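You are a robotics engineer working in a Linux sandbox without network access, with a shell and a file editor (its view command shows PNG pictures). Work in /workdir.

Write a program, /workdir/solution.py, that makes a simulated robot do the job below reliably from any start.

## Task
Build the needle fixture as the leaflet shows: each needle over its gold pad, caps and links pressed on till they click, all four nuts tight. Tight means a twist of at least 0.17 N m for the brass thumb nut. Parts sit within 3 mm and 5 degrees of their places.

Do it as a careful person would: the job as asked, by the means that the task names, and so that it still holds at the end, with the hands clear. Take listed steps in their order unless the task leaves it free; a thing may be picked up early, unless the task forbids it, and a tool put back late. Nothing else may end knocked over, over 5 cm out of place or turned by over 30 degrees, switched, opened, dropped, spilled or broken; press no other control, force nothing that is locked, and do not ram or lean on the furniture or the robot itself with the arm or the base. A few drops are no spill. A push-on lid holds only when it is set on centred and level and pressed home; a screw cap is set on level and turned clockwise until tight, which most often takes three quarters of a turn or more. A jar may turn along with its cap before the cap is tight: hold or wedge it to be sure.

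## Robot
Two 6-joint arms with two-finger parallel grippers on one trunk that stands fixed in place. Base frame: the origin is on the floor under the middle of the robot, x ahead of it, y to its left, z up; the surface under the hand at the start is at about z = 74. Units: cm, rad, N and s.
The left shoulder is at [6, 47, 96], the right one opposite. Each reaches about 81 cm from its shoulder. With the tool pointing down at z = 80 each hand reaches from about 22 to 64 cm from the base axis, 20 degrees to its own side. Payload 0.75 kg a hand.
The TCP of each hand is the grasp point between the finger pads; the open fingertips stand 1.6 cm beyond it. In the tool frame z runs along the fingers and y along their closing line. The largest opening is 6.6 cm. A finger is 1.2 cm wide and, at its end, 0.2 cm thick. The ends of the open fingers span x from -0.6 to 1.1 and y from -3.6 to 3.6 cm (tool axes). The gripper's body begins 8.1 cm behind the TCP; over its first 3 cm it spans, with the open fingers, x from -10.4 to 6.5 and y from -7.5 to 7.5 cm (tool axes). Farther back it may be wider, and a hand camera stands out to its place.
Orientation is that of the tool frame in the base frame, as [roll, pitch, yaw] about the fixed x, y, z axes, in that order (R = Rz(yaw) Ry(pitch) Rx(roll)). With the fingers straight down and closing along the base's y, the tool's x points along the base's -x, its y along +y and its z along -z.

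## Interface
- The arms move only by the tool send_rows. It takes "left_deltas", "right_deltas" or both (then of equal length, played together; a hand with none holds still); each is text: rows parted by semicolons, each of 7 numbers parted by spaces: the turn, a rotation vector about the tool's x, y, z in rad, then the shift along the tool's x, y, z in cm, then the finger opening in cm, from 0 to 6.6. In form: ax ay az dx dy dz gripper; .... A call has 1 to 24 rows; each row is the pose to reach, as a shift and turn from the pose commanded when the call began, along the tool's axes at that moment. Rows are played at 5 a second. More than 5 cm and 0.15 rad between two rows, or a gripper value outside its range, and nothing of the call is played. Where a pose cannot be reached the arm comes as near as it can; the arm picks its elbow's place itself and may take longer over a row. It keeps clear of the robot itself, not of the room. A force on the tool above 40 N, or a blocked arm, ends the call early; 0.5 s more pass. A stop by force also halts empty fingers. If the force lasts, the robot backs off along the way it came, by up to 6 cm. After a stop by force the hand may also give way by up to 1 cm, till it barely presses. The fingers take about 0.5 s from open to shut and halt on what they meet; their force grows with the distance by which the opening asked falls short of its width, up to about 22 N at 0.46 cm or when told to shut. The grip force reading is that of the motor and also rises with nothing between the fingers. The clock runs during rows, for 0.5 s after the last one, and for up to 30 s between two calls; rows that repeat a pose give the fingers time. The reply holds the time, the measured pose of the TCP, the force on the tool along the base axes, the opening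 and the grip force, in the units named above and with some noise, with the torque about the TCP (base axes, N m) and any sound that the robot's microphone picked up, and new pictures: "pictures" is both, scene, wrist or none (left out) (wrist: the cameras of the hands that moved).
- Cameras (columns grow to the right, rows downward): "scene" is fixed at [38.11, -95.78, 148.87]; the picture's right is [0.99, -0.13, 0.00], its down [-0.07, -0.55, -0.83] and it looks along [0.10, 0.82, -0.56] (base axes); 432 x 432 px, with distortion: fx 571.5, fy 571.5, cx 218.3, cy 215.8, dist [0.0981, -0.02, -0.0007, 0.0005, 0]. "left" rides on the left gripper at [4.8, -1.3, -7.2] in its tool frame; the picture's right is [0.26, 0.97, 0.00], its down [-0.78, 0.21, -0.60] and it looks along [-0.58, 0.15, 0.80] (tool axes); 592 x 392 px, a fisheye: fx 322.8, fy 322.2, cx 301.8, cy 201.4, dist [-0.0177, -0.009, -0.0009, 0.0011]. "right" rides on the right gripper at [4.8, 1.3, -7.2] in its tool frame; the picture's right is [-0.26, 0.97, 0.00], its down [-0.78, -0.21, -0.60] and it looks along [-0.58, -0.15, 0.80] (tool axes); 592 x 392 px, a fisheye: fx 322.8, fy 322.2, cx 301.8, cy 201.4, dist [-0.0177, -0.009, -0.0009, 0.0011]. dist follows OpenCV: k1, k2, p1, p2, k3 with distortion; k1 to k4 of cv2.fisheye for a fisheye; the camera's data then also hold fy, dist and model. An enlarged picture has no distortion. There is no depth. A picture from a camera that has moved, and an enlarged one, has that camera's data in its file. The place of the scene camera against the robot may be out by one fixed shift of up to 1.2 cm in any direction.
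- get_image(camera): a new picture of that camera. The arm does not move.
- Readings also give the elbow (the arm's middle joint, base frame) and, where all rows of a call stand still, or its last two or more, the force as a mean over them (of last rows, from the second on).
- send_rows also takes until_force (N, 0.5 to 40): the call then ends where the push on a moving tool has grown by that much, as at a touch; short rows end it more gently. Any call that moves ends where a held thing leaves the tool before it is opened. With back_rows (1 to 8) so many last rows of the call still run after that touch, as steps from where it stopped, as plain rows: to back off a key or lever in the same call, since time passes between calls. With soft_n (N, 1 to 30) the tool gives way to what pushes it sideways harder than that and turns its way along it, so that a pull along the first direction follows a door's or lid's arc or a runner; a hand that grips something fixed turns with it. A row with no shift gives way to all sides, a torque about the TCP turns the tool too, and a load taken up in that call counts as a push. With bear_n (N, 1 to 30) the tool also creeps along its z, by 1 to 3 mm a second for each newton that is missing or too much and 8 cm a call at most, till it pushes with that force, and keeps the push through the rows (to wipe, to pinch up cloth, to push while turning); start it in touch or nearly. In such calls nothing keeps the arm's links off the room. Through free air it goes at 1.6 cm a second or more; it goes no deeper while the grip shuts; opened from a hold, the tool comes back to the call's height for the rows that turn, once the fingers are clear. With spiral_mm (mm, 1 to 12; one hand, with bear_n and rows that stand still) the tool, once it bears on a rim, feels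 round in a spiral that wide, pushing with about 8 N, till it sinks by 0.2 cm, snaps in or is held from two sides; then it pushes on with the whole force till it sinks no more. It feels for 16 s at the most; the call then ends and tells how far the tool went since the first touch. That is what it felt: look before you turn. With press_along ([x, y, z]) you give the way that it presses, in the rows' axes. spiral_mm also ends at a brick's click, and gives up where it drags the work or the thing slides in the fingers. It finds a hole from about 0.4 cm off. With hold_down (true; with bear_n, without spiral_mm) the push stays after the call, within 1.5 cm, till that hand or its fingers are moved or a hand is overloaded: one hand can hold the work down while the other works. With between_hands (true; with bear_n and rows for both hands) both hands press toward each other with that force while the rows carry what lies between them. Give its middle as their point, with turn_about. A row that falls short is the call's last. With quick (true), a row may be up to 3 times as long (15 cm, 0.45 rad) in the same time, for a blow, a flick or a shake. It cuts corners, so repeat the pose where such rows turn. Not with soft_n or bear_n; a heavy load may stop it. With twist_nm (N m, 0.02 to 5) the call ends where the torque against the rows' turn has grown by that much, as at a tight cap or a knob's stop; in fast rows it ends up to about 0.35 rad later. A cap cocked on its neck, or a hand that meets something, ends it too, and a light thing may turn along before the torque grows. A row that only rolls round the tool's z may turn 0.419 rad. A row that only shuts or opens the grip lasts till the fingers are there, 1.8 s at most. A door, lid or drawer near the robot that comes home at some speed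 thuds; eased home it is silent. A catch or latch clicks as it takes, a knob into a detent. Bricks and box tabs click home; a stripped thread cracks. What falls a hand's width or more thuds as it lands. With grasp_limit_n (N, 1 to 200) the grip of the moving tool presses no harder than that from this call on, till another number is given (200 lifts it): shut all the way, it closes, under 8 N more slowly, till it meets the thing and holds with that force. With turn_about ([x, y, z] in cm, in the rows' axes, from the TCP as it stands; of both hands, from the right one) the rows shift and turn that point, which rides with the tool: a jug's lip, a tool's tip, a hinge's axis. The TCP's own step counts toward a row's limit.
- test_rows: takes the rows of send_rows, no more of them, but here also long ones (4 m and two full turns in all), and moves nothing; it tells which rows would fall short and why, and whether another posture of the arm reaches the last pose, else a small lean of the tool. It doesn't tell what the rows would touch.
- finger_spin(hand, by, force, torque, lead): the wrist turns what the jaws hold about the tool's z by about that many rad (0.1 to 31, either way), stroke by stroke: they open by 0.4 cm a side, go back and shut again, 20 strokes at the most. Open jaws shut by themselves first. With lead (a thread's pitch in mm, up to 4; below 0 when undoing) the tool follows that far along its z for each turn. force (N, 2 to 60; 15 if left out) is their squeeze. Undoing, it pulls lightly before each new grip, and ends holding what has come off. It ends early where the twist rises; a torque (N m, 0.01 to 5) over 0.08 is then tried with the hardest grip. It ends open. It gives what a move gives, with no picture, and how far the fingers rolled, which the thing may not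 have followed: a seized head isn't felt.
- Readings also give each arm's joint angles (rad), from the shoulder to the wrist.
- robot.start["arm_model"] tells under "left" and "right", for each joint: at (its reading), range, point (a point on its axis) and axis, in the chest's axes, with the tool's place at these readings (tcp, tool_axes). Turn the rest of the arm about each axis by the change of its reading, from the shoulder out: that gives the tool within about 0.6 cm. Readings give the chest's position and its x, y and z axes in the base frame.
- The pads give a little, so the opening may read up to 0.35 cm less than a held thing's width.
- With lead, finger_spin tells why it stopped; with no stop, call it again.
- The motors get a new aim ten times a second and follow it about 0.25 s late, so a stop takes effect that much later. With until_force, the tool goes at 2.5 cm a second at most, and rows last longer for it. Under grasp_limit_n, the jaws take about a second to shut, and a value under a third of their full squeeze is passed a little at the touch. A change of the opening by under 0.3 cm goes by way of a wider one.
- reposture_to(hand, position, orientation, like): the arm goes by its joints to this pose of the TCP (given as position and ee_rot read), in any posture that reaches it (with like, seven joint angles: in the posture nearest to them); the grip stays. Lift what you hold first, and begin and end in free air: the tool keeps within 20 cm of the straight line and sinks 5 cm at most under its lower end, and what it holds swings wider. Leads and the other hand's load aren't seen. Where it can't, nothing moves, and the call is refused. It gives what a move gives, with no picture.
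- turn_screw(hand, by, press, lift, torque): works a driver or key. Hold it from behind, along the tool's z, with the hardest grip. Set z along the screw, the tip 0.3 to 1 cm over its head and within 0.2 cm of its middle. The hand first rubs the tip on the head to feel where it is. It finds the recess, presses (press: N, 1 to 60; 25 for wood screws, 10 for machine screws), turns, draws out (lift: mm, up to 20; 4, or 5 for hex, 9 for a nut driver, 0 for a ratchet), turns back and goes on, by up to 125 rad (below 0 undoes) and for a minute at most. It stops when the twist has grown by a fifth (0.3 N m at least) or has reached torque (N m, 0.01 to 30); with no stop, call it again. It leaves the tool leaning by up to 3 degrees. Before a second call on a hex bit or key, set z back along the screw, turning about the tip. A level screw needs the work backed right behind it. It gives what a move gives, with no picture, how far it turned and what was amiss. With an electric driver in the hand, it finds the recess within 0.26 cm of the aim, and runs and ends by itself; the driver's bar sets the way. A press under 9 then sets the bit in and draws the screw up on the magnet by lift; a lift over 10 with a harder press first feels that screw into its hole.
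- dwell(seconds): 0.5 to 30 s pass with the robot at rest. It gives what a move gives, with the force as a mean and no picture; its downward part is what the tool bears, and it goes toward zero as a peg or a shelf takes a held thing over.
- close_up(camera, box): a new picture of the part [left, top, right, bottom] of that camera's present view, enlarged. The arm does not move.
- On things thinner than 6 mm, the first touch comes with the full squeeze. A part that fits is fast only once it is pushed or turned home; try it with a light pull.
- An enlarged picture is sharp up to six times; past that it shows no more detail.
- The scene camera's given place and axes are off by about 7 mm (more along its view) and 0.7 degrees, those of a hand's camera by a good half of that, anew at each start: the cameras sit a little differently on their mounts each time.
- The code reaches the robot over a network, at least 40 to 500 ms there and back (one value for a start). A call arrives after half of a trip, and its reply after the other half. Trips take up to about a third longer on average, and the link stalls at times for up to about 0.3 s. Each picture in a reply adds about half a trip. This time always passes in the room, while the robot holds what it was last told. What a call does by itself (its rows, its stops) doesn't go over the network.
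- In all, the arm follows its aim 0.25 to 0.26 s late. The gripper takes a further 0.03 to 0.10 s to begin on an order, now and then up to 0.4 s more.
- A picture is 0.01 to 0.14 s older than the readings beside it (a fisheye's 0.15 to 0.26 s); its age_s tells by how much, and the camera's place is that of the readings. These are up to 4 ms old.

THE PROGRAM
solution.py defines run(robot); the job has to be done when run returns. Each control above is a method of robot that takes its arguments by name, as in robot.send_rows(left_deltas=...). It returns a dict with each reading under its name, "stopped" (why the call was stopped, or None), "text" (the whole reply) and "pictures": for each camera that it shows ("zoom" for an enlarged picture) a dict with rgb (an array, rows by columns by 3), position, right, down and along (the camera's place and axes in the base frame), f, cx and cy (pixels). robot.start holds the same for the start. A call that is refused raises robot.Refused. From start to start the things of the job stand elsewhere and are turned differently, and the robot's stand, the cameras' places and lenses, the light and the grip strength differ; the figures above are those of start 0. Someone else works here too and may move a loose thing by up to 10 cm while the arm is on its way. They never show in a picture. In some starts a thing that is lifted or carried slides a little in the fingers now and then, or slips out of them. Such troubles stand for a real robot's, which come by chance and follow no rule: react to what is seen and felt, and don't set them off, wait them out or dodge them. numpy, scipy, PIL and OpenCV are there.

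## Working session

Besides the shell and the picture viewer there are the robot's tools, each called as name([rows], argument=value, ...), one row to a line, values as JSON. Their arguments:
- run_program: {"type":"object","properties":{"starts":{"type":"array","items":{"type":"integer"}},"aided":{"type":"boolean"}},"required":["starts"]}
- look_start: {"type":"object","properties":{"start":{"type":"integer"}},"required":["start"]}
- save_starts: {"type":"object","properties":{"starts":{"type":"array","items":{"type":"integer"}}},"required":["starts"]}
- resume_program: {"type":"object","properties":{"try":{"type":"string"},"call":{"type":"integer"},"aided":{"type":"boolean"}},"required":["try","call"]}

Start 0 reads:
clock: 0.0
left_position: [37.52, 18.19, 100.4]
left_ee_rot: [3.132, -0.012, 3.138]
left_contact_force: [0.2, 0.1, -0.3]
left_moment: [0.04, 0.04, -0.01]
left_grip_width: 6.61
left_finger_force: 0.2
left_joint angles: [0.74, 0.25, 0.0, 1.429, 0.002, 1.478, 0.737]
left_elbow: [15.8, 38.38, 123.65]
right_position: [33.03, -12.31, 103.02]
right_ee_rot: [-3.129, -0.01, -3.138]
right_contact_force: [0.4, -0.4, -0.8]
right_moment: [0.0, -0.01, -0.02]
right_grip_width: 6.62
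right_finger_force: 0.0
right_joint angles: [0.908, 0.291, 0.0, 1.281, 0.002, 1.587, 0.904]
right_elbow: [14.65, -35.59, 123.12]
chest position: [-0.01, 0.0, 95.98]
chest axes: [[1.0, 0.0, 0.0], [0.0, 1.0, 0.0], [0.0, 0.0, 1.0]]
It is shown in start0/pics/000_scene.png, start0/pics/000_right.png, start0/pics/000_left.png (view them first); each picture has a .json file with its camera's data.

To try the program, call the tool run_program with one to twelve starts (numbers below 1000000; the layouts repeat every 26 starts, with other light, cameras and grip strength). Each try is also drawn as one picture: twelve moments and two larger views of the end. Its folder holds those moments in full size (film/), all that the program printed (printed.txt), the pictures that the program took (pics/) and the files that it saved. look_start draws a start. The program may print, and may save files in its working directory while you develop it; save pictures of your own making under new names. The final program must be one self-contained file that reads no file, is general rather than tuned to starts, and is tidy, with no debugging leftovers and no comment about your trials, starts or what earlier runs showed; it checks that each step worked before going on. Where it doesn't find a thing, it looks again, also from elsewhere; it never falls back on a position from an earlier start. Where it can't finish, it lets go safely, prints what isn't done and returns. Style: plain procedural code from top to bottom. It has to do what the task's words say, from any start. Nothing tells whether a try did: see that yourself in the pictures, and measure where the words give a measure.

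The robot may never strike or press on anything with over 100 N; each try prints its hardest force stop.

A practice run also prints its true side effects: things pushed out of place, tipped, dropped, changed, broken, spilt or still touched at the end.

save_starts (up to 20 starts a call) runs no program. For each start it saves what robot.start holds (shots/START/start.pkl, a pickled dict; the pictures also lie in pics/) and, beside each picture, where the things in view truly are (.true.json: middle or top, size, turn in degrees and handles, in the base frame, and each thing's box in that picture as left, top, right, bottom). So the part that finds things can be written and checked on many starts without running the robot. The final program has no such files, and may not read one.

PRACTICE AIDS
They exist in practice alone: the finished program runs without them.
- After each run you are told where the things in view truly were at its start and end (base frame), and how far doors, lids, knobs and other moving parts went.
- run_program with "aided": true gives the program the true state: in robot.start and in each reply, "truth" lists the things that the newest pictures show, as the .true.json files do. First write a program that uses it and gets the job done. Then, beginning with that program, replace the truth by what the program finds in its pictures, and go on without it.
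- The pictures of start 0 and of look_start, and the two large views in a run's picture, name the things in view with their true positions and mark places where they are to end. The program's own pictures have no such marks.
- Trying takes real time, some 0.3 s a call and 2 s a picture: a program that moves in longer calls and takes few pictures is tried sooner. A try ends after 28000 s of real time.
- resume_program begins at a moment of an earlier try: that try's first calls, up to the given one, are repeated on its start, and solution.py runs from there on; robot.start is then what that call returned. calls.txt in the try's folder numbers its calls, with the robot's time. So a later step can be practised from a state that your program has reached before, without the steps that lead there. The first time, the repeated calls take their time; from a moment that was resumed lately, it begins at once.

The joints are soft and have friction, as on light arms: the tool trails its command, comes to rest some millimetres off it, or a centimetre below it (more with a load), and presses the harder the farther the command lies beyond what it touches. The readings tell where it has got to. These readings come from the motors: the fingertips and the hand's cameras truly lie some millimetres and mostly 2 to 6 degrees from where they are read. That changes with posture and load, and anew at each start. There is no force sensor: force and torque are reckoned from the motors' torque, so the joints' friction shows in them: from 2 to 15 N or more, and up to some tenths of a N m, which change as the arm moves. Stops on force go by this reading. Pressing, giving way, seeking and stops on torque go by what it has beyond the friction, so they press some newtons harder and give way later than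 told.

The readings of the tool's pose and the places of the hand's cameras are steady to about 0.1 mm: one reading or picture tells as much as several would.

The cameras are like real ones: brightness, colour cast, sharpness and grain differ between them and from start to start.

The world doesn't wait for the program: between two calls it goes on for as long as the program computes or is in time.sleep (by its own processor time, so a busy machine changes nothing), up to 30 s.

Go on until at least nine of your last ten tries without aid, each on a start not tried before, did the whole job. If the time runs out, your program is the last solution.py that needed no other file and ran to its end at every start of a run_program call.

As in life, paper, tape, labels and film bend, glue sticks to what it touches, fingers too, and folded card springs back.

```bash
cd /workdir; ls -laR . | head -50; cat start0/pics/*.json; nproc; free -g; python3 -c "import cv2, scipy, numpy; print(cv2.__version__, scipy.__version__, numpy.__version__)"
```

```text
.:
total 16
drwxr-xr-x  4 agent agent 4096 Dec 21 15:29 .
drwxr-xr-x 22 root  root  4096 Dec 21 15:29 ..
drwxr-xr-x  2 agent agent 4096 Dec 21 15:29 pics
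drwxr-xr-x  3 agent agent 4096 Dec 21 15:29 start0

./pics:
total 8
drwxr-xr-x 2 agent agent 4096 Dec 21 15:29 .
drwxr-xr-x 4 agent agent 4096 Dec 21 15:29 ..

./start0:
total 12
drwxr-xr-x 3 agent agent 4096 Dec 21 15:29 .
drwxr-xr-x 4 agent agent 4096 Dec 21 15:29 ..
drwxr-xr-x 2 agent agent 4096 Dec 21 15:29 pics

./start0/pics:
total 984
drwxr-xr-x 2 agent agent   4096 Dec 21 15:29 .
drwxr-xr-x 3 agent agent   4096 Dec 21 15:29 ..
-rw-r--r-- 1 agent agent    270 Jan  1  1970 000_left.json
-rw-r--r-- 1 agent agent 329297 Jan  1  1970 000_left.png
-rw-r--r-- 1 agent agent    274 Jan  1  1970 000_right.json
-rw-r--r-- 1 agent agent 332111 Jan  1  1970 000_right.png
-rw-r--r-- 1 agent agent    271 Jan  1  1970 000_scene.json
-rw-r--r-- 1 agent agent 316427 Jan  1  1970 000_scene.png
{"position": [32.78, 16.88, 107.62], "right": [-0.2531, 0.9674, 0.0111], "down": [0.7831, 0.1982, 0.5894], "along": [0.568, 0.158, -0.8077], "f": 322.8, "cx": 301.8, "cy": 201.4, "fy": 322.2, "dist": [-0.0177, -0.009, -0.0009, 0.0011], "model": "fisheye", "age_s": 0.23}{"position": [28.3, -10.96, 110.17], "right": [0.2521, 0.9676, -0.0154], "down": [0.7829, -0.1945, 0.5909], "along": [0.5688, -0.161, -0.8066], "f": 322.8, "cx": 301.8, "cy": 201.4, "fy": 322.2, "dist": [-0.0177, -0.009, -0.0009, 0.0011], "model": "fisheye", "age_s": 0.158}{"position": [38.11, -95.78, 148.87], "right": [0.9921, -0.1254, 0.0], "down": [-0.07, -0.5543, -0.8294], "along": [0.104, 0.8229, -0.5587], "f": 571.5, "cx": 218.3, "cy": 215.8, "fy": 571.5, "dist": [0.0981, -0.02, -0.0007, 0.0005, 0], "model": "radial", "age_s": 0.045}2
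               total        used        free      shared  buff/cache   available
Mem:               3           0           3           0           0           3
Swap:              0           0           0
4.12.0 1.16.1 2.3.5
```

View /workdir/start0/pics/000_scene.png

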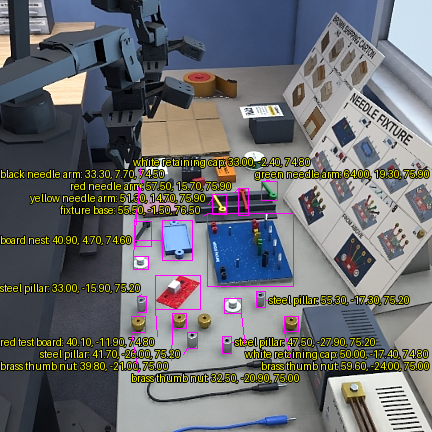

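View /workdir/start0/pics/000_right.png

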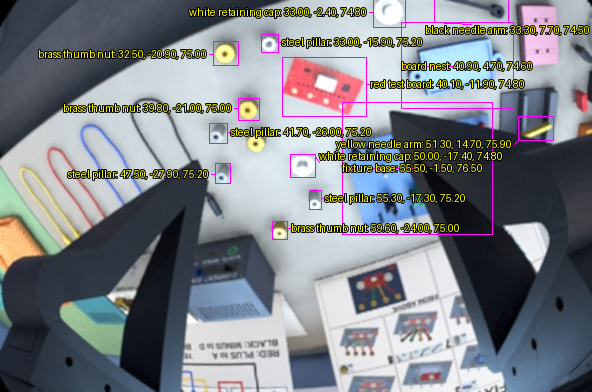

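View /workdir/start0/pics/000_left.png

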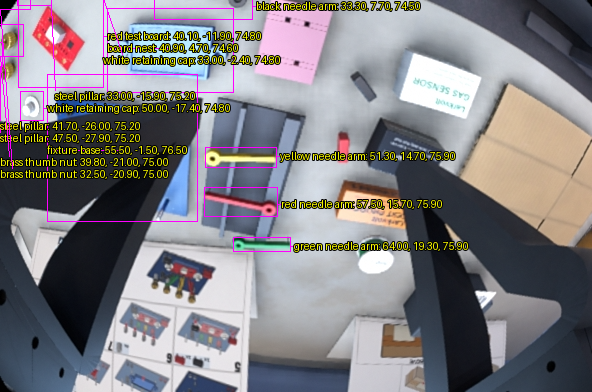

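save_starts(starts=[0,1,2,3,4,5,6,7,8,9,10,11,12,13,14,15,16,17,18,19])

```text
shots/0: start.pkl, pics/000_scene.true.json, pics/000_right.true.json, pics/000_left.true.json
shots/1: start.pkl, pics/000_scene.true.json, pics/000_right.true.json, pics/000_left.true.json
shots/2: start.pkl, pics/000_scene.true.json, pics/000_right.true.json, pics/000_left.true.json
shots/3: start.pkl, pics/000_scene.true.json, pics/000_right.true.json, pics/000_left.true.json
shots/4: start.pkl, pics/000_scene.true.json, pics/000_right.true.json, pics/000_left.true.json
shots/5: start.pkl, pics/000_scene.true.json, pics/000_right.true.json, pics/000_left.true.json
shots/6: start.pkl, pics/000_scene.true.json, pics/000_right.true.json, pics/000_left.true.json
shots/7: start.pkl, pics/000_scene.true.json, pics/000_right.true.json, pics/000_left.true.json
shots/8: start.pkl, pics/000_scene.true.json, pics/000_right.true.json, pics/000_left.true.json
shots/9: start.pkl, pics/000_scene.true.json, pics/000_right.true.json, pics/000_left.true.json
shots/10: start.pkl, pics/000_scene.true.json, pics/000_right.true.json, pics/000_left.true.json
shots/11: start.pkl, pics/000_scene.true.json, pics/000_right.true.json, pics/000_left.true.json
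shots/12: start.pkl, pics/000_scene.true.json, pics/000_right.true.json, pics/000_left.true.json
shots/13: start.pkl, pics/000_scene.true.json, pics/000_right.true.json, pics/000_left.true.json
shots/14: start.pkl, pics/000_scene.true.json, pics/000_right.true.json, pics/000_left.true.json
shots/15: start.pkl, pics/000_scene.true.json, pics/000_right.true.json, pics/000_left.true.json
shots/16: start.pkl, pics/000_scene.true.json, pics/000_right.true.json, pics/000_left.true.json
shots/17: start.pkl, pics/000_scene.true.json, pics/000_right.true.json, pics/000_left.true.json
shots/18: start.pkl, pics/000_scene.true.json, pics/000_right.true.json, pics/000_left.true.json
shots/19: start.pkl, pics/000_scene.true.json, pics/000_right.true.json, pics/000_left.true.json
```

```bash
cd /workdir; ls -R shots/0; cat shots/0/pics/*scene*.true.json; python3 -c "
import pickle
s=pickle.load(open('shots/0/start.pkl','rb'))
for k,v in s.items():
    if k!='pictures': print(k, v)
for k,v in s['pictures'].items():
    print(k,{a:b for a,b in v.items() if a!='rgb'})
"
```

```text
shots/0:
pics
start.pkl

shots/0/pics:
000_left.json
000_left.png
000_left.true.json
000_right.json
000_right.png
000_right.true.json
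000_scene.json
000_scene.png
000_scene.true.json
{"time_s": 0.0, "things": [{"name": "fixture base", "centre": [55.5, -1.5, 76.5], "size": [20.0, 15.0, 5.1], "yaw": -90.0, "tilt": 0, "foot_top_z": [74.0, 79.1], "box": [207, 213, 293, 286]}, {"name": "board nest", "centre": [40.9, 4.7, 74.6], "size": [13.1, 5.7, 1.2], "yaw": -87.0, "tilt": 0, "foot_top_z": [74.0, 75.2], "box": [162, 220, 192, 260]}, {"name": "red test board", "centre": [40.1, -11.9, 74.8], "size": [8.6, 4.8, 1.7], "yaw": -126.0, "tilt": 0, "foot_top_z": [74.0, 75.7], "box": [155, 275, 200, 309]}, {"name": "steel pillar", "centre": [41.7, -26.0, 75.2], "size": [1.6, 1.6, 2.4], "yaw": -49.0, "tilt": 0, "foot_top_z": [74.0, 76.4], "box": [187, 332, 197, 348]}, {"name": "red needle arm", "centre": [57.5, 15.7, 75.9], "size": [1.8, 9.0, 2.1], "yaw": -1.0, "tilt": 0, "foot_top_z": [74.9, 77.0], "box": [238, 188, 248, 215]}, {"name": "steel pillar", "centre": [33.0, -15.9, 75.2], "size": [1.6, 1.6, 2.4], "yaw": 176.0, "tilt": 0, "foot_top_z": [74.0, 76.4], "box": [137, 296, 146, 312]}, {"name": "yellow needle arm", "centre": [51.3, 14.7, 75.9], "size": [1.8, 7.9, 2.1], "yaw": -168.0, "tilt": 0, "foot_top_z": [74.9, 77.0], "box": [212, 194, 226, 214]}, {"name": "steel pillar", "centre": [47.5, -27.9, 75.2], "size": [1.6, 1.6, 2.4], "yaw": -116.0, "tilt": 0, "foot_top_z": [74.0, 76.4], "box": [222, 336, 231, 353]}, {"name": "green needle arm", "centre": [64.0, 19.3, 75.9], "size": [1.8, 7.9, 2.1], "yaw": -169.0, "tilt": 0, "foot_top_z": [74.9, 77.0], "box": [261, 181, 277, 200]}, {"name": "steel pillar", "centre": [55.3, -17.3, 75.2], "size": [1.6, 1.6, 2.4], "yaw": 155.0, "tilt": 0, "foot_top_z": [74.0, 76.4], "box": [256, 291, 265, 307]}, {"name": "black needle arm", "centre": [33.3, 7.7, 74.5], "size": [1.8, 9.0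, 2.1], "yaw": -18.0, "tilt": 9, "foot_top_z": [72.7, 76.2], "box": [134, 221, 151, 246]}, {"name": "white retaining cap", "centre": [33.0, -2.4, 74.8], "size": [3.2, 3.2, 1.7], "yaw": -99.0, "tilt": 0, "foot_top_z": [74.0, 75.7], "box": [133, 256, 148, 269]}, {"name": "white retaining cap", "centre": [50.0, -17.4, 74.8], "size": [3.2, 3.2, 1.7], "yaw": -72.0, "tilt": 0, "foot_top_z": [74.0, 75.7], "box": [224, 298, 241, 313]}, {"name": "brass thumb nut", "centre": [59.6, -24.0, 75.0], "size": [2.4, 2.4, 2.0], "yaw": -5.0, "tilt": 0, "foot_top_z": [74.0, 76.0], "box": [284, 316, 298, 331]}, {"name": "brass thumb nut", "centre": [39.8, -21.0, 75.0], "size": [2.4, 2.4, 2.0], "yaw": -9.0, "tilt": 0, "foot_top_z": [74.0, 76.0], "box": [172, 313, 186, 328]}, {"name": "brass thumb nut", "centre": [32.5, -20.9, 75.0], "size": [2.4, 2.4, 2.0], "yaw": 22.0, "tilt": 0, "foot_top_z": [74.0, 76.0], "box": [131, 316, 145, 332]}]}stopped None
text clock: 0.0
left_position: [37.52, 18.19, 100.4]
left_ee_rot: [3.132, -0.012, 3.138]
left_contact_force: [0.2, 0.1, -0.3]
left_moment: [0.04, 0.04, -0.01]
left_grip_width: 6.61
left_finger_force: 0.2
left_joint angles: [0.74, 0.25, 0.0, 1.429, 0.002, 1.478, 0.737]
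left_elbow: [15.8, 38.38, 123.65]
right_position: [33.03, -12.31, 103.02]
right_ee_rot: [-3.129, -0.01, -3.138]
right_contact_force: [0.4, -0.4, -0.8]
right_moment: [0.0, -0.01, -0.02]
right_grip_width: 6.62
right_finger_force: 0.0
right_joint angles: [0.908, 0.291, 0.0, 1.281, 0.002, 1.587, 0.904]
right_elbow: [14.65, -35.59, 123.12]
chest position: [-0.01, 0.0, 95.98]
chest axes: [[1.0, 0.0, 0.0], [0.0, 1.0, 0.0], [0.0, 0.0, 1.0]]
clock 0.0
left_position [37.52, 18.19, 100.4]
left_ee_rot [3.132, -0.012, 3.138]
left_contact_force [0.2, 0.1, -0.3]
left_moment [0.04, 0.04, -0.01]
left_grip_width 6.61
left_finger_force 0.2
left_joint angles [0.74, 0.25, 0.0, 1.429, 0.002, 1.478, 0.737]
left_elbow [15.8, 38.38, 123.65]
right_position [33.03, -12.31, 103.02]
right_ee_rot [-3.129, -0.01, -3.138]
right_contact_force [0.4, -0.4, -0.8]
right_moment [0.0, -0.01, -0.02]
right_grip_width 6.62
right_finger_force 0.0
right_joint angles [0.908, 0.291, 0.0, 1.281, 0.002, 1.587, 0.904]
right_elbow [14.65, -35.59, 123.12]
chest position [-0.01, 0.0, 95.98]
chest axes [[1.0, 0.0, 0.0], [0.0, 1.0, 0.0], [0.0, 0.0, 1.0]]
arm_model {'left': {'at': [0.74002, 0.24976, 0.0, 1.42873, 0.00122, 1.47882, 0.73601], 'range': [[-3.05433, 3.05433], [-1.81514, 1.22173], [0.0, 0.0], [0.03491, 3.10669], [-3.05433, 3.05433], [-1.8326, 2.19911], [-3.05433, 3.05433]], 'point': [[6.0, 47.0, -4.81], [6.0, 47.0, 0.0], [6.0, 47.0, 0.0], [15.74, 38.11, 27.6], [30.42, 24.7, 25.45], [37.76, 18.0, 24.37], [37.63, 18.1, 13.9]], 'axis': [[0.0, 0.0, -1.0], [0.6743, 0.7384, 0.0], [0.0, 0.0, 0.0], [0.6743, 0.7384, 0.0], [-0.7341, 0.6704, 0.1075], [0.6743, 0.7385, -0.0012], [0.0123, -0.0097, 0.9999]], 'slides': [False, False, False, False, False, False, False], 'tcp': [37.52, 18.19, 4.4], 'tool_axes': [[-0.9999, 0.003, 0.0116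], [0.0032, 0.9999, 0.0097], [-0.0115, 0.0097, -0.9999]]}, 'right': {'at': [0.90827, 0.29077, 0.0, 1.28142, 0.00175, 1.58598, 0.90373], 'range': [[-3.05433, 3.05433], [-1.81514, 1.22173], [0.0, 0.0], [0.03491, 3.10669], [-3.05433, 3.05433], [-1.8326, 2.19911], [-3.05433, 3.05433]], 'point': [[6.0, -47.0, -4.8], [6.0, -47.0, 0.0], [6.0, -47.0, 0.0], [14.8, -35.72, 27.03], [27.1, -19.95, 27.0], [33.25, -12.06, 26.99], [33.13, -12.19, 16.51]], 'axis': [[0.0, 0.0, 1.0], [-0.7885, 0.6151, 0.0], [0.0, 0.0, 0.0], [-0.7885, 0.6151, 0.0], [0.6151, 0.7885, -0.0015], [-0.7885, 0.6151, 0.0017], [-0.0117, -0.0122, -0.9999]], 'slides': [False, False, False, False, False, False, False], 'tcp': [33.03, -12.31, 7.02], 'tool_axes': [[-0.9999, -0.0038, 0.0109], [-0.0039, 0.9999, -0.0121], [-0.0109, -0.0122, -0.9999]]}}
scene {'position': array([ 38.11, -95.78, 148.87]), 'right': array([ 0.9921, -0.1254,  0.    ]), 'down': array([-0.07  , -0.5543, -0.8294]), 'along': array([ 0.104 ,  0.8229, -0.5587]), 'f': 571.5, 'cx': 218.3, 'cy': 215.8, 'fy': 571.5, 'dist': array([ 0.0981, -0.02  , -0.0007,  0.0005,  0.    ]), 'model': 'radial', 'age_s': 0.045}
right {'position': array([ 28.3 , -10.96, 110.17]), 'right': array([ 0.2521,  0.9676, -0.0154]), 'down': array([ 0.7829, -0.1945,  0.5909]), 'along': array([ 0.5688, -0.161 , -0.8066]), 'f': 322.8, 'cx': 301.8, 'cy': 201.4, 'fy': 322.2, 'dist': array([-0.0177, -0.009 , -0.0009,  0.0011]), 'model': 'fisheye', 'age_s': 0.158}
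left {'position': array([ 32.78,  16.88, 107.62]), 'right': array([-0.2531,  0.9674,  0.0111]), 'down': array([0.7831, 0.1982, 0.5894]), 'along': array([ 0.568 ,  0.158 , -0.8077]), 'f': 322.8, 'cx': 301.8, 'cy': 201.4, 'fy': 322.2, 'dist': array([-0.0177, -0.009 , -0.0009,  0.0011]), 'model': 'fisheye', 'age_s': 0.23}
```

```bash
cd /workdir; cat > solution.py <<'EOF'
import numpy as np, cv2
def run(robot):
    def save(n, r):
        p = r["pictures"]["zoom"]
        cv2.imwrite(n+".png", p["rgb"][:,:,::-1])
        print(n, p["rgb"].shape, {k:v for k,v in p.items() if k!="rgb"})
    print([a for a in dir(robot) if not a.startswith('_')])
    save("z_leaf", robot.close_up(camera="scene", box=[270,80,432,300]))
    save("z_base", robot.close_up(camera="scene", box=[200,200,300,300]))
    save("z_parts", robot.close_up(camera="scene", box=[120,200,220,350]))
    save("z_leafr", robot.close_up(camera="right", box=[300,240,500,392]))
    save("z_leafl", robot.close_up(camera="left", box=[90,230,260,392]))
    save("z_rack", robot.close_up(camera="left", box=[180,90,330,270]))
    save("z_board", robot.close_up(camera="right", box=[270,40,380,130]))
    r = robot.get_image(camera="left")
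    print(r["text"])
    print(r.keys())
EOF
python3 - <<'EOF'
import cv2, numpy as np
ims=[cv2.imread(f'/workdir/shots/{i}/pics/000_scene.png') for i in range(20)]
rows=[np.hstack(ims[i*4:(i+1)*4]) for i in range(5)]
cv2.imwrite('/workdir/pics/m1.png',np.vstack(rows[:3]))
cv2.imwrite('/workdir/pics/m2.png',np.vstack(rows[3:]))
EOF
```

```text
(no output)
```

run_program(starts=[0], aided=true)

```text
start 0: the program ran to its end; ended at 2 s after 8 calls; force stops 0; side effects: none; picture: runs/002_start0/film.png
truly, at the start (base frame, cm): fixture base middle [55.5, -1.5, 76.5], turned -90.0 degrees; board nest middle [40.9, 4.7, 74.6], turned -87.0 degrees; red test board middle [40.1, -11.9, 74.8], turned -126.0 degrees; steel pillar middle [41.7, -26.0, 75.2], turned -49.0 degrees; red needle arm middle [57.5, 15.7, 75.9], turned -1.0 degrees; steel pillar middle [33.0, -15.9, 75.2], turned 176.0 degrees; yellow needle arm middle [51.3, 14.7, 75.9], turned -168.0 degrees; steel pillar middle [47.5, -27.9, 75.2], turned -116.0 degrees; green needle arm middle [64.0, 19.3, 75.9], turned -169.0 degrees; steel pillar middle [55.3, -17.3, 75.2], turned 155.0 degrees; black needle arm middle [33.3, 7.7, 74.5], turned -18.0 degrees; white retaining cap middle [33.0, -2.4, 74.8], turned -99.0 degrees; white retaining cap middle [50.0, -17.4, 74.8], turned -72.0 degrees; brass thumb nut middle [59.6, -24.0, 75.0], turned -5.0 degrees; brass thumb nut middle [39.8, -21.0, 75.0], turned -9.0 degrees; brass thumb nut middle [32.5, -20.9, 75.0], turned 22.0 degrees
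truly, at the end (base frame, cm): fixture base middle [55.5, -1.5, 76.5], turned -90.0 degrees; board nest middle [40.9, 4.7, 74.6], turned -87.0 degrees; red test board middle [40.1, -11.9, 74.8], turned -126.0 degrees; steel pillar middle [41.7, -26.0, 75.2], turned -49.0 degrees; red needle arm middle [57.5, 15.7, 75.9], turned -1.0 degrees; steel pillar middle [33.0, -15.9, 75.2], turned 176.0 degrees; yellow needle arm middle [51.3, 14.7, 75.9], turned -168.0 degrees; steel pillar middle [47.5, -27.9, 75.2], turned -116.0 degrees; green needle arm middle [64.0, 19.3, 75.9], turned -169.0 degrees; steel pillar middle [55.3, -17.3, 75.2], turned 155.0 degrees; black needle arm middle [33.3, 7.7, 74.5], turned -18.0 degrees; white retaining cap middle [33.0, -2.4, 74.8], turned -99.0 degrees; white retaining cap middle [50.0, -17.4, 74.8], turned -72.0 degrees; brass thumb nut middle [59.6, -24.0, 75.0], turned -5.0 degrees; brass thumb nut middle [39.8, -21.0, 75.0], turned -9.0 degrees; brass thumb nut middle [32.5, -20.9, 75.0], turned 22.0 degrees
['Refused', 'start']
z_leaf (432, 432, 3) {'position': array([ 38.11, -95.78, 148.87]), 'right': array([ 0.9921, -0.1254,  0.    ]), 'down': array([-0.07  , -0.5543, -0.8294]), 'along': array([ 0.104 ,  0.8229, -0.5587]), 'f': 1128.0, 'cx': 4.9, 'cy': 266.2, 'age_s': 0.042}
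z_base (432, 432, 3) {'position': array([ 38.11, -95.78, 148.87]), 'right': array([ 0.9921, -0.1254,  0.    ]), 'down': array([-0.07  , -0.5543, -0.8294]), 'along': array([ 0.104 ,  0.8229, -0.5587]), 'f': 2471.5, 'cx': 79.1, 'cy': 68.3, 'age_s': 0.029}
z_parts (432, 432, 3) {'position': array([ 38.11, -95.78, 148.87]), 'right': array([ 0.9921, -0.1254,  0.    ]), 'down': array([-0.07  , -0.5543, -0.8294]), 'along': array([ 0.104 ,  0.8229, -0.5587]), 'f': 1653.0, 'cx': 355.3, 'cy': 45.6, 'age_s': 0.039}
z_leafr (592, 592, 3) {'position': array([ 28.3 , -10.96, 110.18]), 'right': array([ 0.2521,  0.9676, -0.0153]), 'down': array([ 0.783 , -0.1946,  0.5907]), 'along': array([ 0.5685, -0.1609, -0.8068]), 'f': 690.5, 'cx': 4.1, 'cy': -28.9, 'age_s': 0.173}
z_leafl (592, 592, 3) {'position': array([ 32.79,  16.89, 107.62]), 'right': array([-0.253 ,  0.9674,  0.0114]), 'down': array([0.7828, 0.1978, 0.5899]), 'along': array([ 0.5684,  0.1583, -0.8073]), 'f': 732.1, 'cx': 687.3, 'cy': -46.8, 'age_s': 0.218}
z_rack (592, 592, 3) {'position': array([ 32.79,  16.89, 107.62]), 'right': array([-0.253 ,  0.9674,  0.0114]), 'down': array([0.7828, 0.1978, 0.5899]), 'along': array([ 0.5684,  0.1583, -0.8073]), 'f': 970.0, 'cx': 453.6, 'cy': 370.4, 'age_s': 0.225}
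z_board (592, 592, 3) {'position': array([ 28.3 , -10.95, 110.18]), 'right': array([ 0.2521,  0.9676, -0.0153]), 'down': array([ 0.783 , -0.1946,  0.5907]), 'along': array([ 0.5685, -0.1609, -0.8068]), 'f': 1551.6, 'cx': 168.3, 'cy': 909.0, 'age_s': 0.16}
taken
dict_keys(['stopped', 'text', 'taken', 'truth', 'pictures'])
```

View /workdir/pics/m1.png

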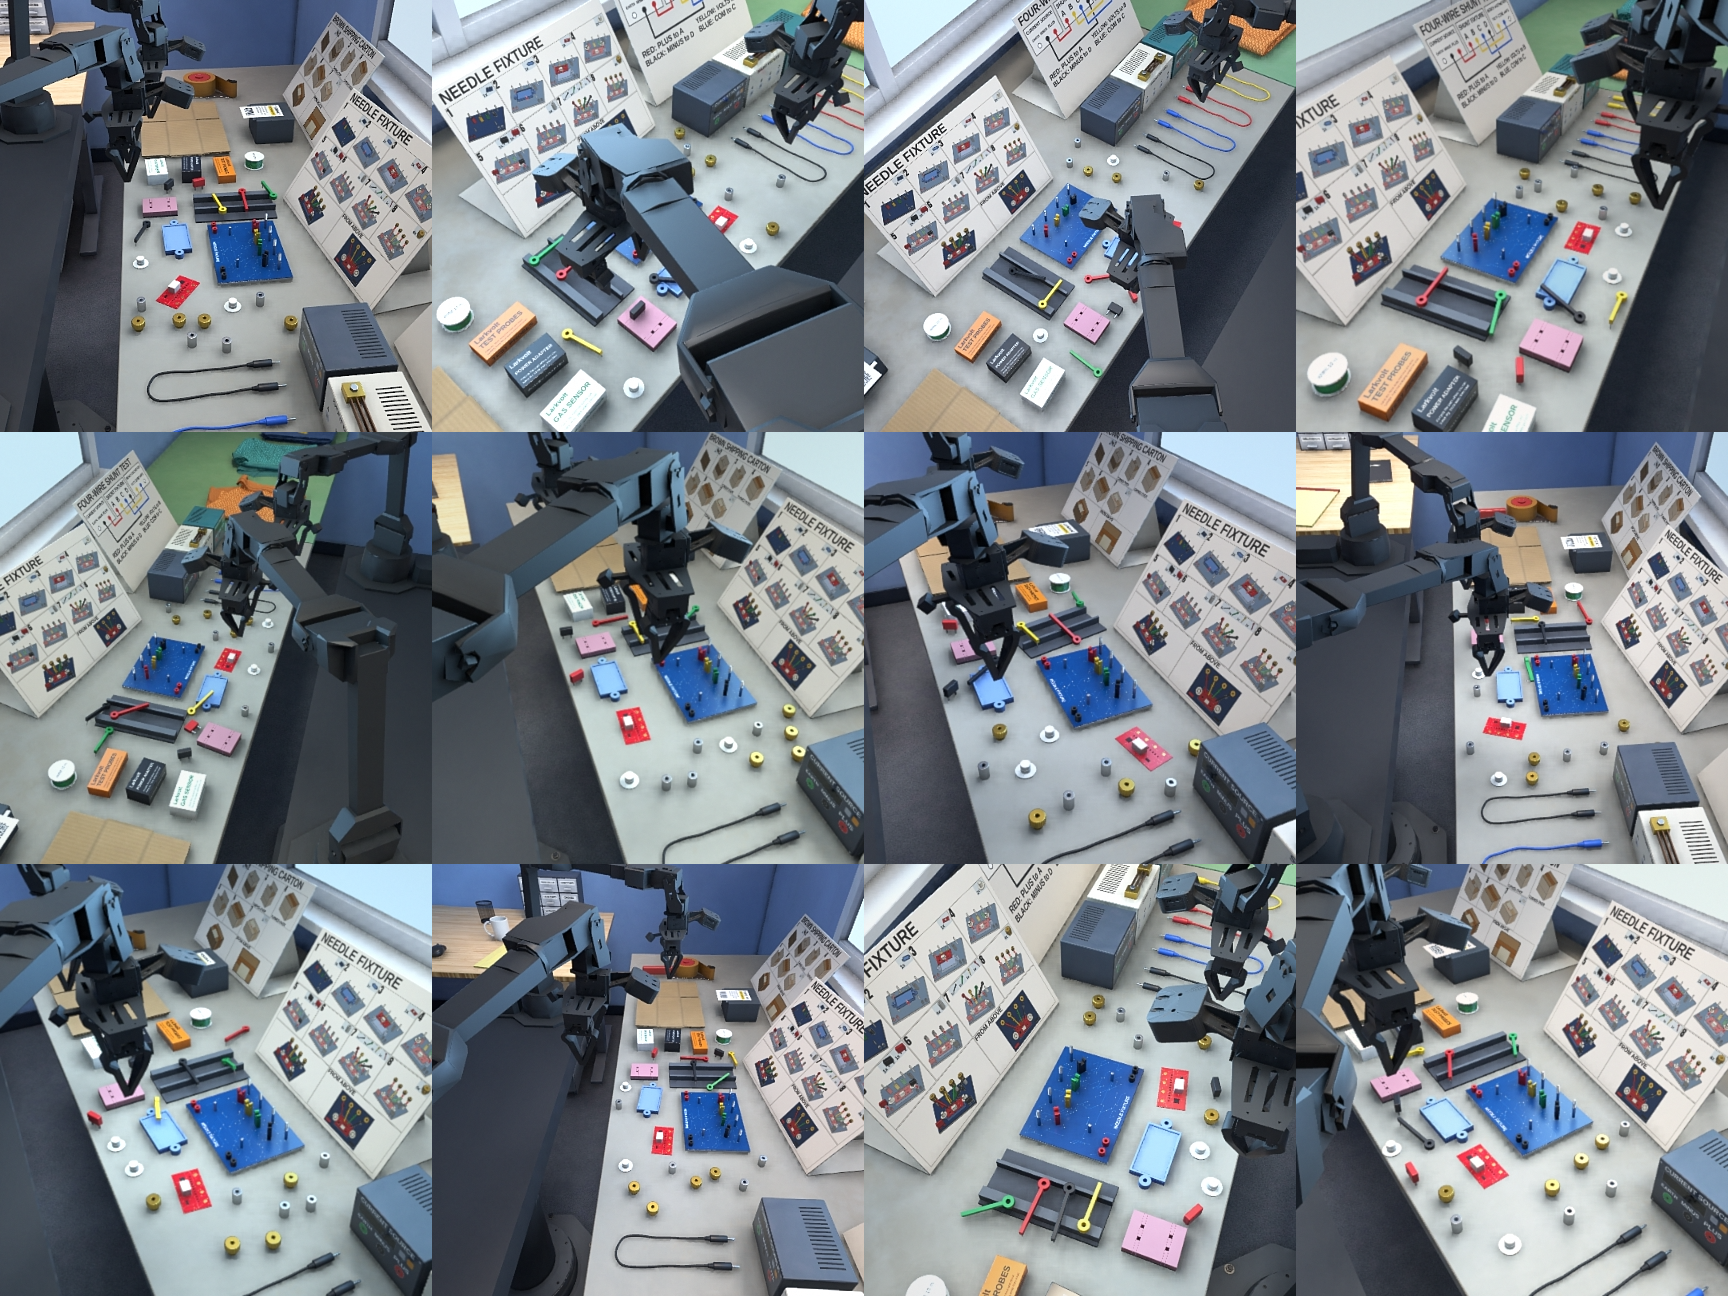

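```bash
cd /workdir; ls -R runs/002_start0 | head -50; cat runs/002_start0/calls.txt; for i in 0 1 10; do python3 -c "
import json,glob
s={}
for f in glob.glob('shots/$i/pics/*.true.json'):
    for t in json.load(open(f))['things']:
        s[(t['name'],tuple(t['centre']))]=t
for k,t in sorted(s.items()): print({a:b for a,b in t.items() if a!='box'})
print()
"; done
```

```text
runs/002_start0:
calls.txt
film
film.png
pics
printed.txt
solution.py
z_base.png
z_board.png
z_leaf.png
z_leafl.png
z_leafr.png
z_parts.png
z_rack.png

runs/002_start0/film:
00_0s.png
01_0s.png
02_0s.png
03_0s.png
04_0s.png
05_0s.png
06_2s.png
07_2s.png
08_2s.png
09_2s.png
10_2s.png
11_2s.png

runs/002_start0/pics:
000_left.json
000_left.png
000_right.json
000_right.png
000_scene.json
000_scene.png
001_zoom.json
001_zoom.png
002_zoom.json
002_zoom.png
003_zoom.json
003_zoom.png
004_zoom.json
004_zoom.png
005_zoom.json
005_zoom.png
006_zoom.json
006_zoom.png
007_zoom.json
007_zoom.png
1 0.1 s close_up
2 0.3 s close_up
3 0.6 s close_up
4 0.8 s close_up
5 1.0 s close_up
6 1.3 s close_up
7 1.5 s close_up
8 1.8 s get_image
{'name': 'black needle arm', 'centre': [33.3, 7.7, 74.5], 'size': [1.8, 9.0, 2.1], 'yaw': -18.0, 'tilt': 9, 'foot_top_z': [72.7, 76.2]}
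{'name': 'board nest', 'centre': [40.9, 4.7, 74.6], 'size': [13.1, 5.7, 1.2], 'yaw': -87.0, 'tilt': 0, 'foot_top_z': [74.0, 75.2]}
{'name': 'brass thumb nut', 'centre': [32.5, -20.9, 75.0], 'size': [2.4, 2.4, 2.0], 'yaw': 22.0, 'tilt': 0, 'foot_top_z': [74.0, 76.0]}
{'name': 'brass thumb nut', 'centre': [39.8, -21.0, 75.0], 'size': [2.4, 2.4, 2.0], 'yaw': -9.0, 'tilt': 0, 'foot_top_z': [74.0, 76.0]}
{'name': 'brass thumb nut', 'centre': [59.6, -24.0, 75.0], 'size': [2.4, 2.4, 2.0], 'yaw': -5.0, 'tilt': 0, 'foot_top_z': [74.0, 76.0]}
{'name': 'fixture base', 'centre': [55.5, -1.5, 76.5], 'size': [20.0, 15.0, 5.1], 'yaw': -90.0, 'tilt': 0, 'foot_top_z': [74.0, 79.1]}
{'name': 'green needle arm', 'centre': [64.0, 19.3, 75.9], 'size': [1.8, 7.9, 2.1], 'yaw': -169.0, 'tilt': 0, 'foot_top_z': [74.9, 77.0]}
{'name': 'red needle arm', 'centre': [57.5, 15.7, 75.9], 'size': [1.8, 9.0, 2.1], 'yaw': -1.0, 'tilt': 0, 'foot_top_z': [74.9, 77.0]}
{'name': 'red test board', 'centre': [40.1, -11.9, 74.8], 'size': [8.6, 4.8, 1.7], 'yaw': -126.0, 'tilt': 0, 'foot_top_z': [74.0, 75.7]}
{'name': 'steel pillar', 'centre': [33.0, -15.9, 75.2], 'size': [1.6, 1.6, 2.4], 'yaw': 176.0, 'tilt': 0, 'foot_top_z': [74.0, 76.4]}
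{'name': 'steel pillar', 'centre': [41.7, -26.0, 75.2], 'size': [1.6, 1.6, 2.4], 'yaw': -49.0, 'tilt': 0, 'foot_top_z': [74.0, 76.4]}
{'name': 'steel pillar', 'centre': [47.5, -27.9, 75.2], 'size': [1.6, 1.6, 2.4], 'yaw': -116.0, 'tilt': 0, 'foot_top_z': [74.0, 76.4]}
{'name': 'steel pillar', 'centre': [55.3, -17.3, 75.2], 'size': [1.6, 1.6, 2.4], 'yaw': 155.0, 'tilt': 0, 'foot_top_z': [74.0, 76.4]}
{'name': 'white retaining cap', 'centre': [33.0, -2.4, 74.8], 'size': [3.2, 3.2, 1.7], 'yaw': -99.0, 'tilt': 0, 'foot_top_z': [74.0, 75.7]}
{'name': 'white retaining cap', 'centre': [50.0, -17.4, 74.8], 'size': [3.2, 3.2, 1.7], 'yaw': -72.0, 'tilt': 0, 'foot_top_z': [74.0, 75.7]}
{'name': 'yellow needle arm', 'centre': [51.3, 14.7, 75.9], 'size': [1.8, 7.9, 2.1], 'yaw': -168.0, 'tilt': 0, 'foot_top_z': [74.9, 77.0]}

{'name': 'black needle arm', 'centre': [40.3, 16.9, 75.1], 'size': [1.8, 9.0, 2.1], 'yaw': -54.0, 'tilt': 0, 'foot_top_z': [74.0, 76.1]}
{'name': 'board nest', 'centre': [40.9, 13.8, 74.6], 'size': [13.1, 5.7, 1.2], 'yaw': -91.0, 'tilt': 0, 'foot_top_z': [74.0, 75.2]}
{'name': 'brass thumb nut', 'centre': [33.9, -4.9, 75.0], 'size': [2.4, 2.4, 2.0], 'yaw': 155.0, 'tilt': 0, 'foot_top_z': [74.0, 76.0]}
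{'name': 'brass thumb nut', 'centre': [55.4, -6.4, 75.0], 'size': [2.4, 2.4, 2.0], 'yaw': -82.0, 'tilt': 0, 'foot_top_z': [74.0, 76.0]}
{'name': 'brass thumb nut', 'centre': [65.2, -15.1, 75.0], 'size': [2.4, 2.4, 2.0], 'yaw': -69.0, 'tilt': 0, 'foot_top_z': [74.0, 76.0]}
{'name': 'fixture base', 'centre': [55.5, 8.5, 76.5], 'size': [20.0, 15.0, 5.1], 'yaw': -90.0, 'tilt': 0, 'foot_top_z': [74.0, 79.1]}
{'name': 'green needle arm', 'centre': [61.5, 27.6, 75.9], 'size': [1.8, 7.9, 2.1], 'yaw': 0.0, 'tilt': 0, 'foot_top_z': [74.9, 77.0]}
{'name': 'red needle arm', 'centre': [55.8, 26.0, 75.9], 'size': [1.8, 9.0, 2.1], 'yaw': 3.0, 'tilt': 0, 'foot_top_z': [74.9, 77.0]}
{'name': 'red test board', 'centre': [43.2, 0.3, 74.8], 'size': [8.6, 4.8, 1.7], 'yaw': -86.0, 'tilt': 0, 'foot_top_z': [74.0, 75.7]}
{'name': 'steel pillar', 'centre': [39.7, -17.0, 75.2], 'size': [1.6, 1.6, 2.4], 'yaw': 1.0, 'tilt': 0, 'foot_top_z': [74.0, 76.4]}
{'name': 'steel pillar', 'centre': [45.5, -6.8, 75.2], 'size': [1.6, 1.6, 2.4], 'yaw': 34.0, 'tilt': 0, 'foot_top_z': [74.0, 76.4]}
{'name': 'steel pillar', 'centre': [60.3, -11.8, 75.2], 'size': [1.6, 1.6, 2.4], 'yaw': 142.0, 'tilt': 0, 'foot_top_z': [74.0, 76.4]}
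{'name': 'steel pillar', 'centre': [60.7, -5.7, 75.2], 'size': [1.6, 1.6, 2.4], 'yaw': 3.0, 'tilt': 0, 'foot_top_z': [74.0, 76.4]}
{'name': 'white retaining cap', 'centre': [33.1, 35.4, 74.8], 'size': [3.2, 3.2, 1.7], 'yaw': 65.0, 'tilt': 0, 'foot_top_z': [74.0, 75.7]}
{'name': 'white retaining cap', 'centre': [35.3, 1.1, 74.8], 'size': [3.2, 3.2, 1.7], 'yaw': 21.0, 'tilt': 0, 'foot_top_z': [74.0, 75.7]}
{'name': 'yellow needle arm', 'centre': [44.1, 35.6, 74.5], 'size': [1.8, 7.9, 2.1], 'yaw': -81.0, 'tilt': 10, 'foot_top_z': [72.7, 76.2]}

{'name': 'black needle arm', 'centre': [51.3, 18.9, 75.9], 'size': [1.8, 9.0, 2.1], 'yaw': -175.0, 'tilt': 0, 'foot_top_z': [74.9, 77.0]}
{'name': 'board nest', 'centre': [41.4, 3.6, 74.6], 'size': [13.1, 5.7, 1.2], 'yaw': -91.0, 'tilt': 0, 'foot_top_z': [74.0, 75.2]}
{'name': 'brass thumb nut', 'centre': [34.8, -5.7, 75.0], 'size': [2.4, 2.4, 2.0], 'yaw': -3.0, 'tilt': 0, 'foot_top_z': [74.0, 76.0]}
{'name': 'brass thumb nut', 'centre': [39.6, -21.3, 75.0], 'size': [2.4, 2.4, 2.0], 'yaw': -21.0, 'tilt': 0, 'foot_top_z': [74.0, 76.0]}
{'name': 'brass thumb nut', 'centre': [61.1, -19.4, 75.0], 'size': [2.4, 2.4, 2.0], 'yaw': 42.0, 'tilt': 0, 'foot_top_z': [74.0, 76.0]}
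{'name': 'fixture base', 'centre': [55.5, -1.5, 76.5], 'size': [20.0, 15.0, 5.1], 'yaw': -90.0, 'tilt': 0, 'foot_top_z': [74.0, 79.1]}
{'name': 'green needle arm', 'centre': [61.7, 21.9, 75.6], 'size': [1.8, 7.9, 2.1], 'yaw': 125.0, 'tilt': 16, 'foot_top_z': [73.8, 77.4]}
{'name': 'red needle arm', 'centre': [55.4, 19.6, 75.9], 'size': [1.8, 9.0, 2.1], 'yaw': 179.0, 'tilt': 0, 'foot_top_z': [74.9, 77.0]}
{'name': 'red test board', 'centre': [42.2, -10.0, 74.8], 'size': [8.6, 4.8, 1.7], 'yaw': -80.0, 'tilt': 0, 'foot_top_z': [74.0, 75.7]}
{'name': 'steel pillar', 'centre': [30.5, -18.4, 75.2], 'size': [1.6, 1.6, 2.4], 'yaw': 81.0, 'tilt': 0, 'foot_top_z': [74.0, 76.4]}
{'name': 'steel pillar', 'centre': [38.9, -26.9, 75.2], 'size': [1.6, 1.6, 2.4], 'yaw': 159.0, 'tilt': 0, 'foot_top_z': [74.0, 76.4]}
{'name': 'steel pillar', 'centre': [50.9, -17.1, 75.2], 'size': [1.6, 1.6, 2.4], 'yaw': -136.0, 'tilt': 0, 'foot_top_z': [74.0, 76.4]}
{'name': 'steel pillar', 'centre': [56.0, -22.3, 75.2], 'size': [1.6, 1.6, 2.4], 'yaw': -57.0, 'tilt': 0, 'foot_top_z': [74.0, 76.4]}
{'name': 'white retaining cap', 'centre': [31.8, 6.0, 74.8], 'size': [3.2, 3.2, 1.7], 'yaw': -115.0, 'tilt': 0, 'foot_top_z': [74.0, 75.7]}
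{'name': 'white retaining cap', 'centre': [35.0, 0.5, 74.8], 'size': [3.2, 3.2, 1.7], 'yaw': -90.0, 'tilt': 0, 'foot_top_z': [74.0, 75.7]}
{'name': 'yellow needle arm', 'centre': [47.6, 16.8, 75.9], 'size': [1.8, 7.9, 2.1], 'yaw': 0.0, 'tilt': 0, 'foot_top_z': [74.9, 77.0]}
```

View /workdir/runs/002_start0/film.png

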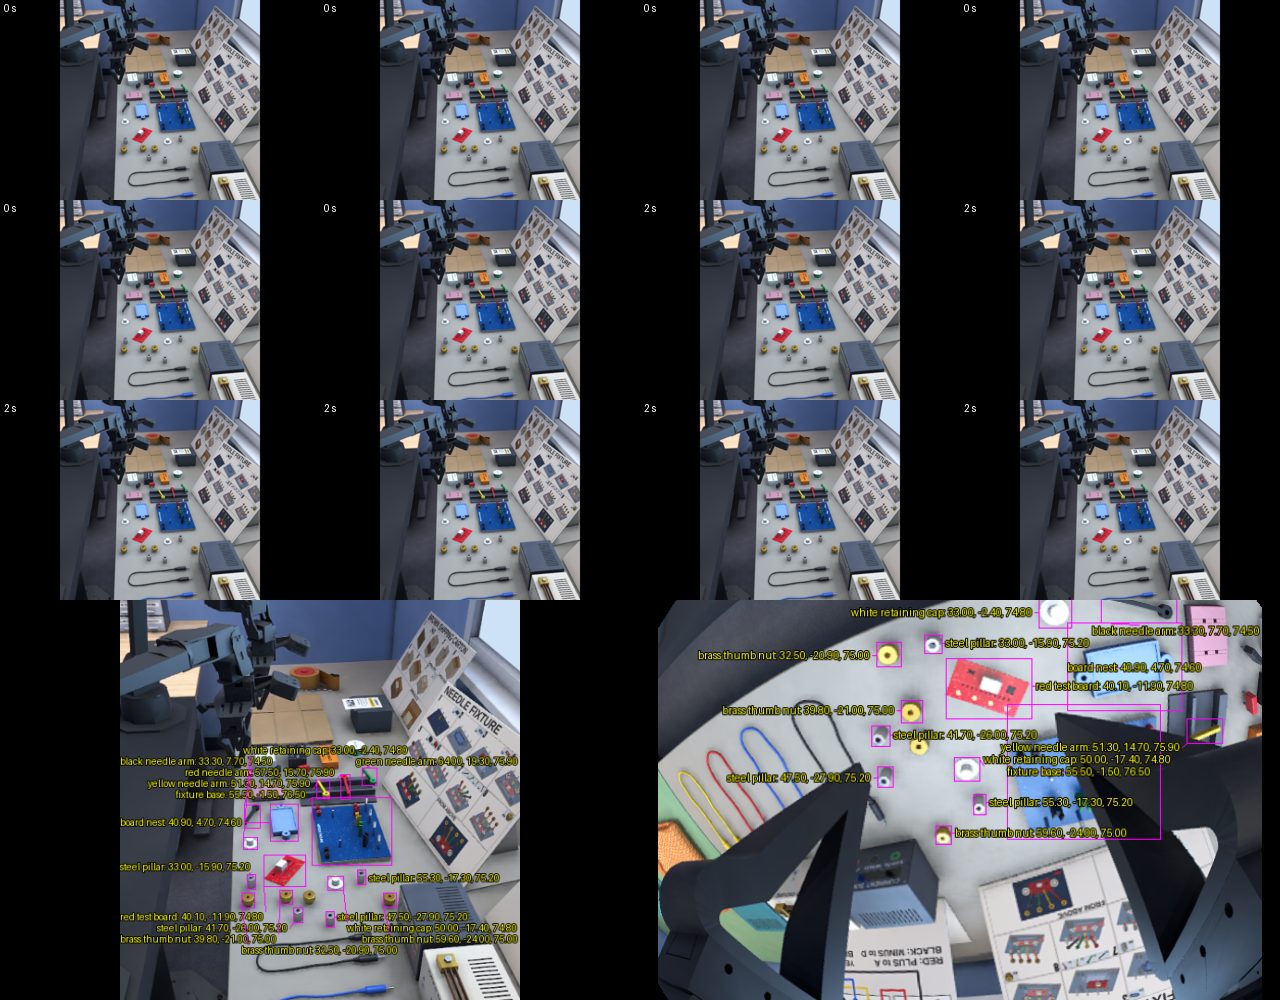

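```bash
cd /workdir/runs/002_start0; python3 - <<'EOF'
import cv2, numpy as np
a=[cv2.resize(cv2.imread(n+'.png'),(592,592),interpolation=cv2.INTER_CUBIC) for n in ['z_leaf','z_base','z_parts']]
b=[cv2.imread(n+'.png') for n in ['z_leafr','z_rack','z_board']]
b[0]=b[0][::-1,::-1]
cv2.imwrite('/workdir/pics/m.png',np.vstack([np.hstack(a),np.hstack(b)]))
EOF
```

```text
(no output)
```

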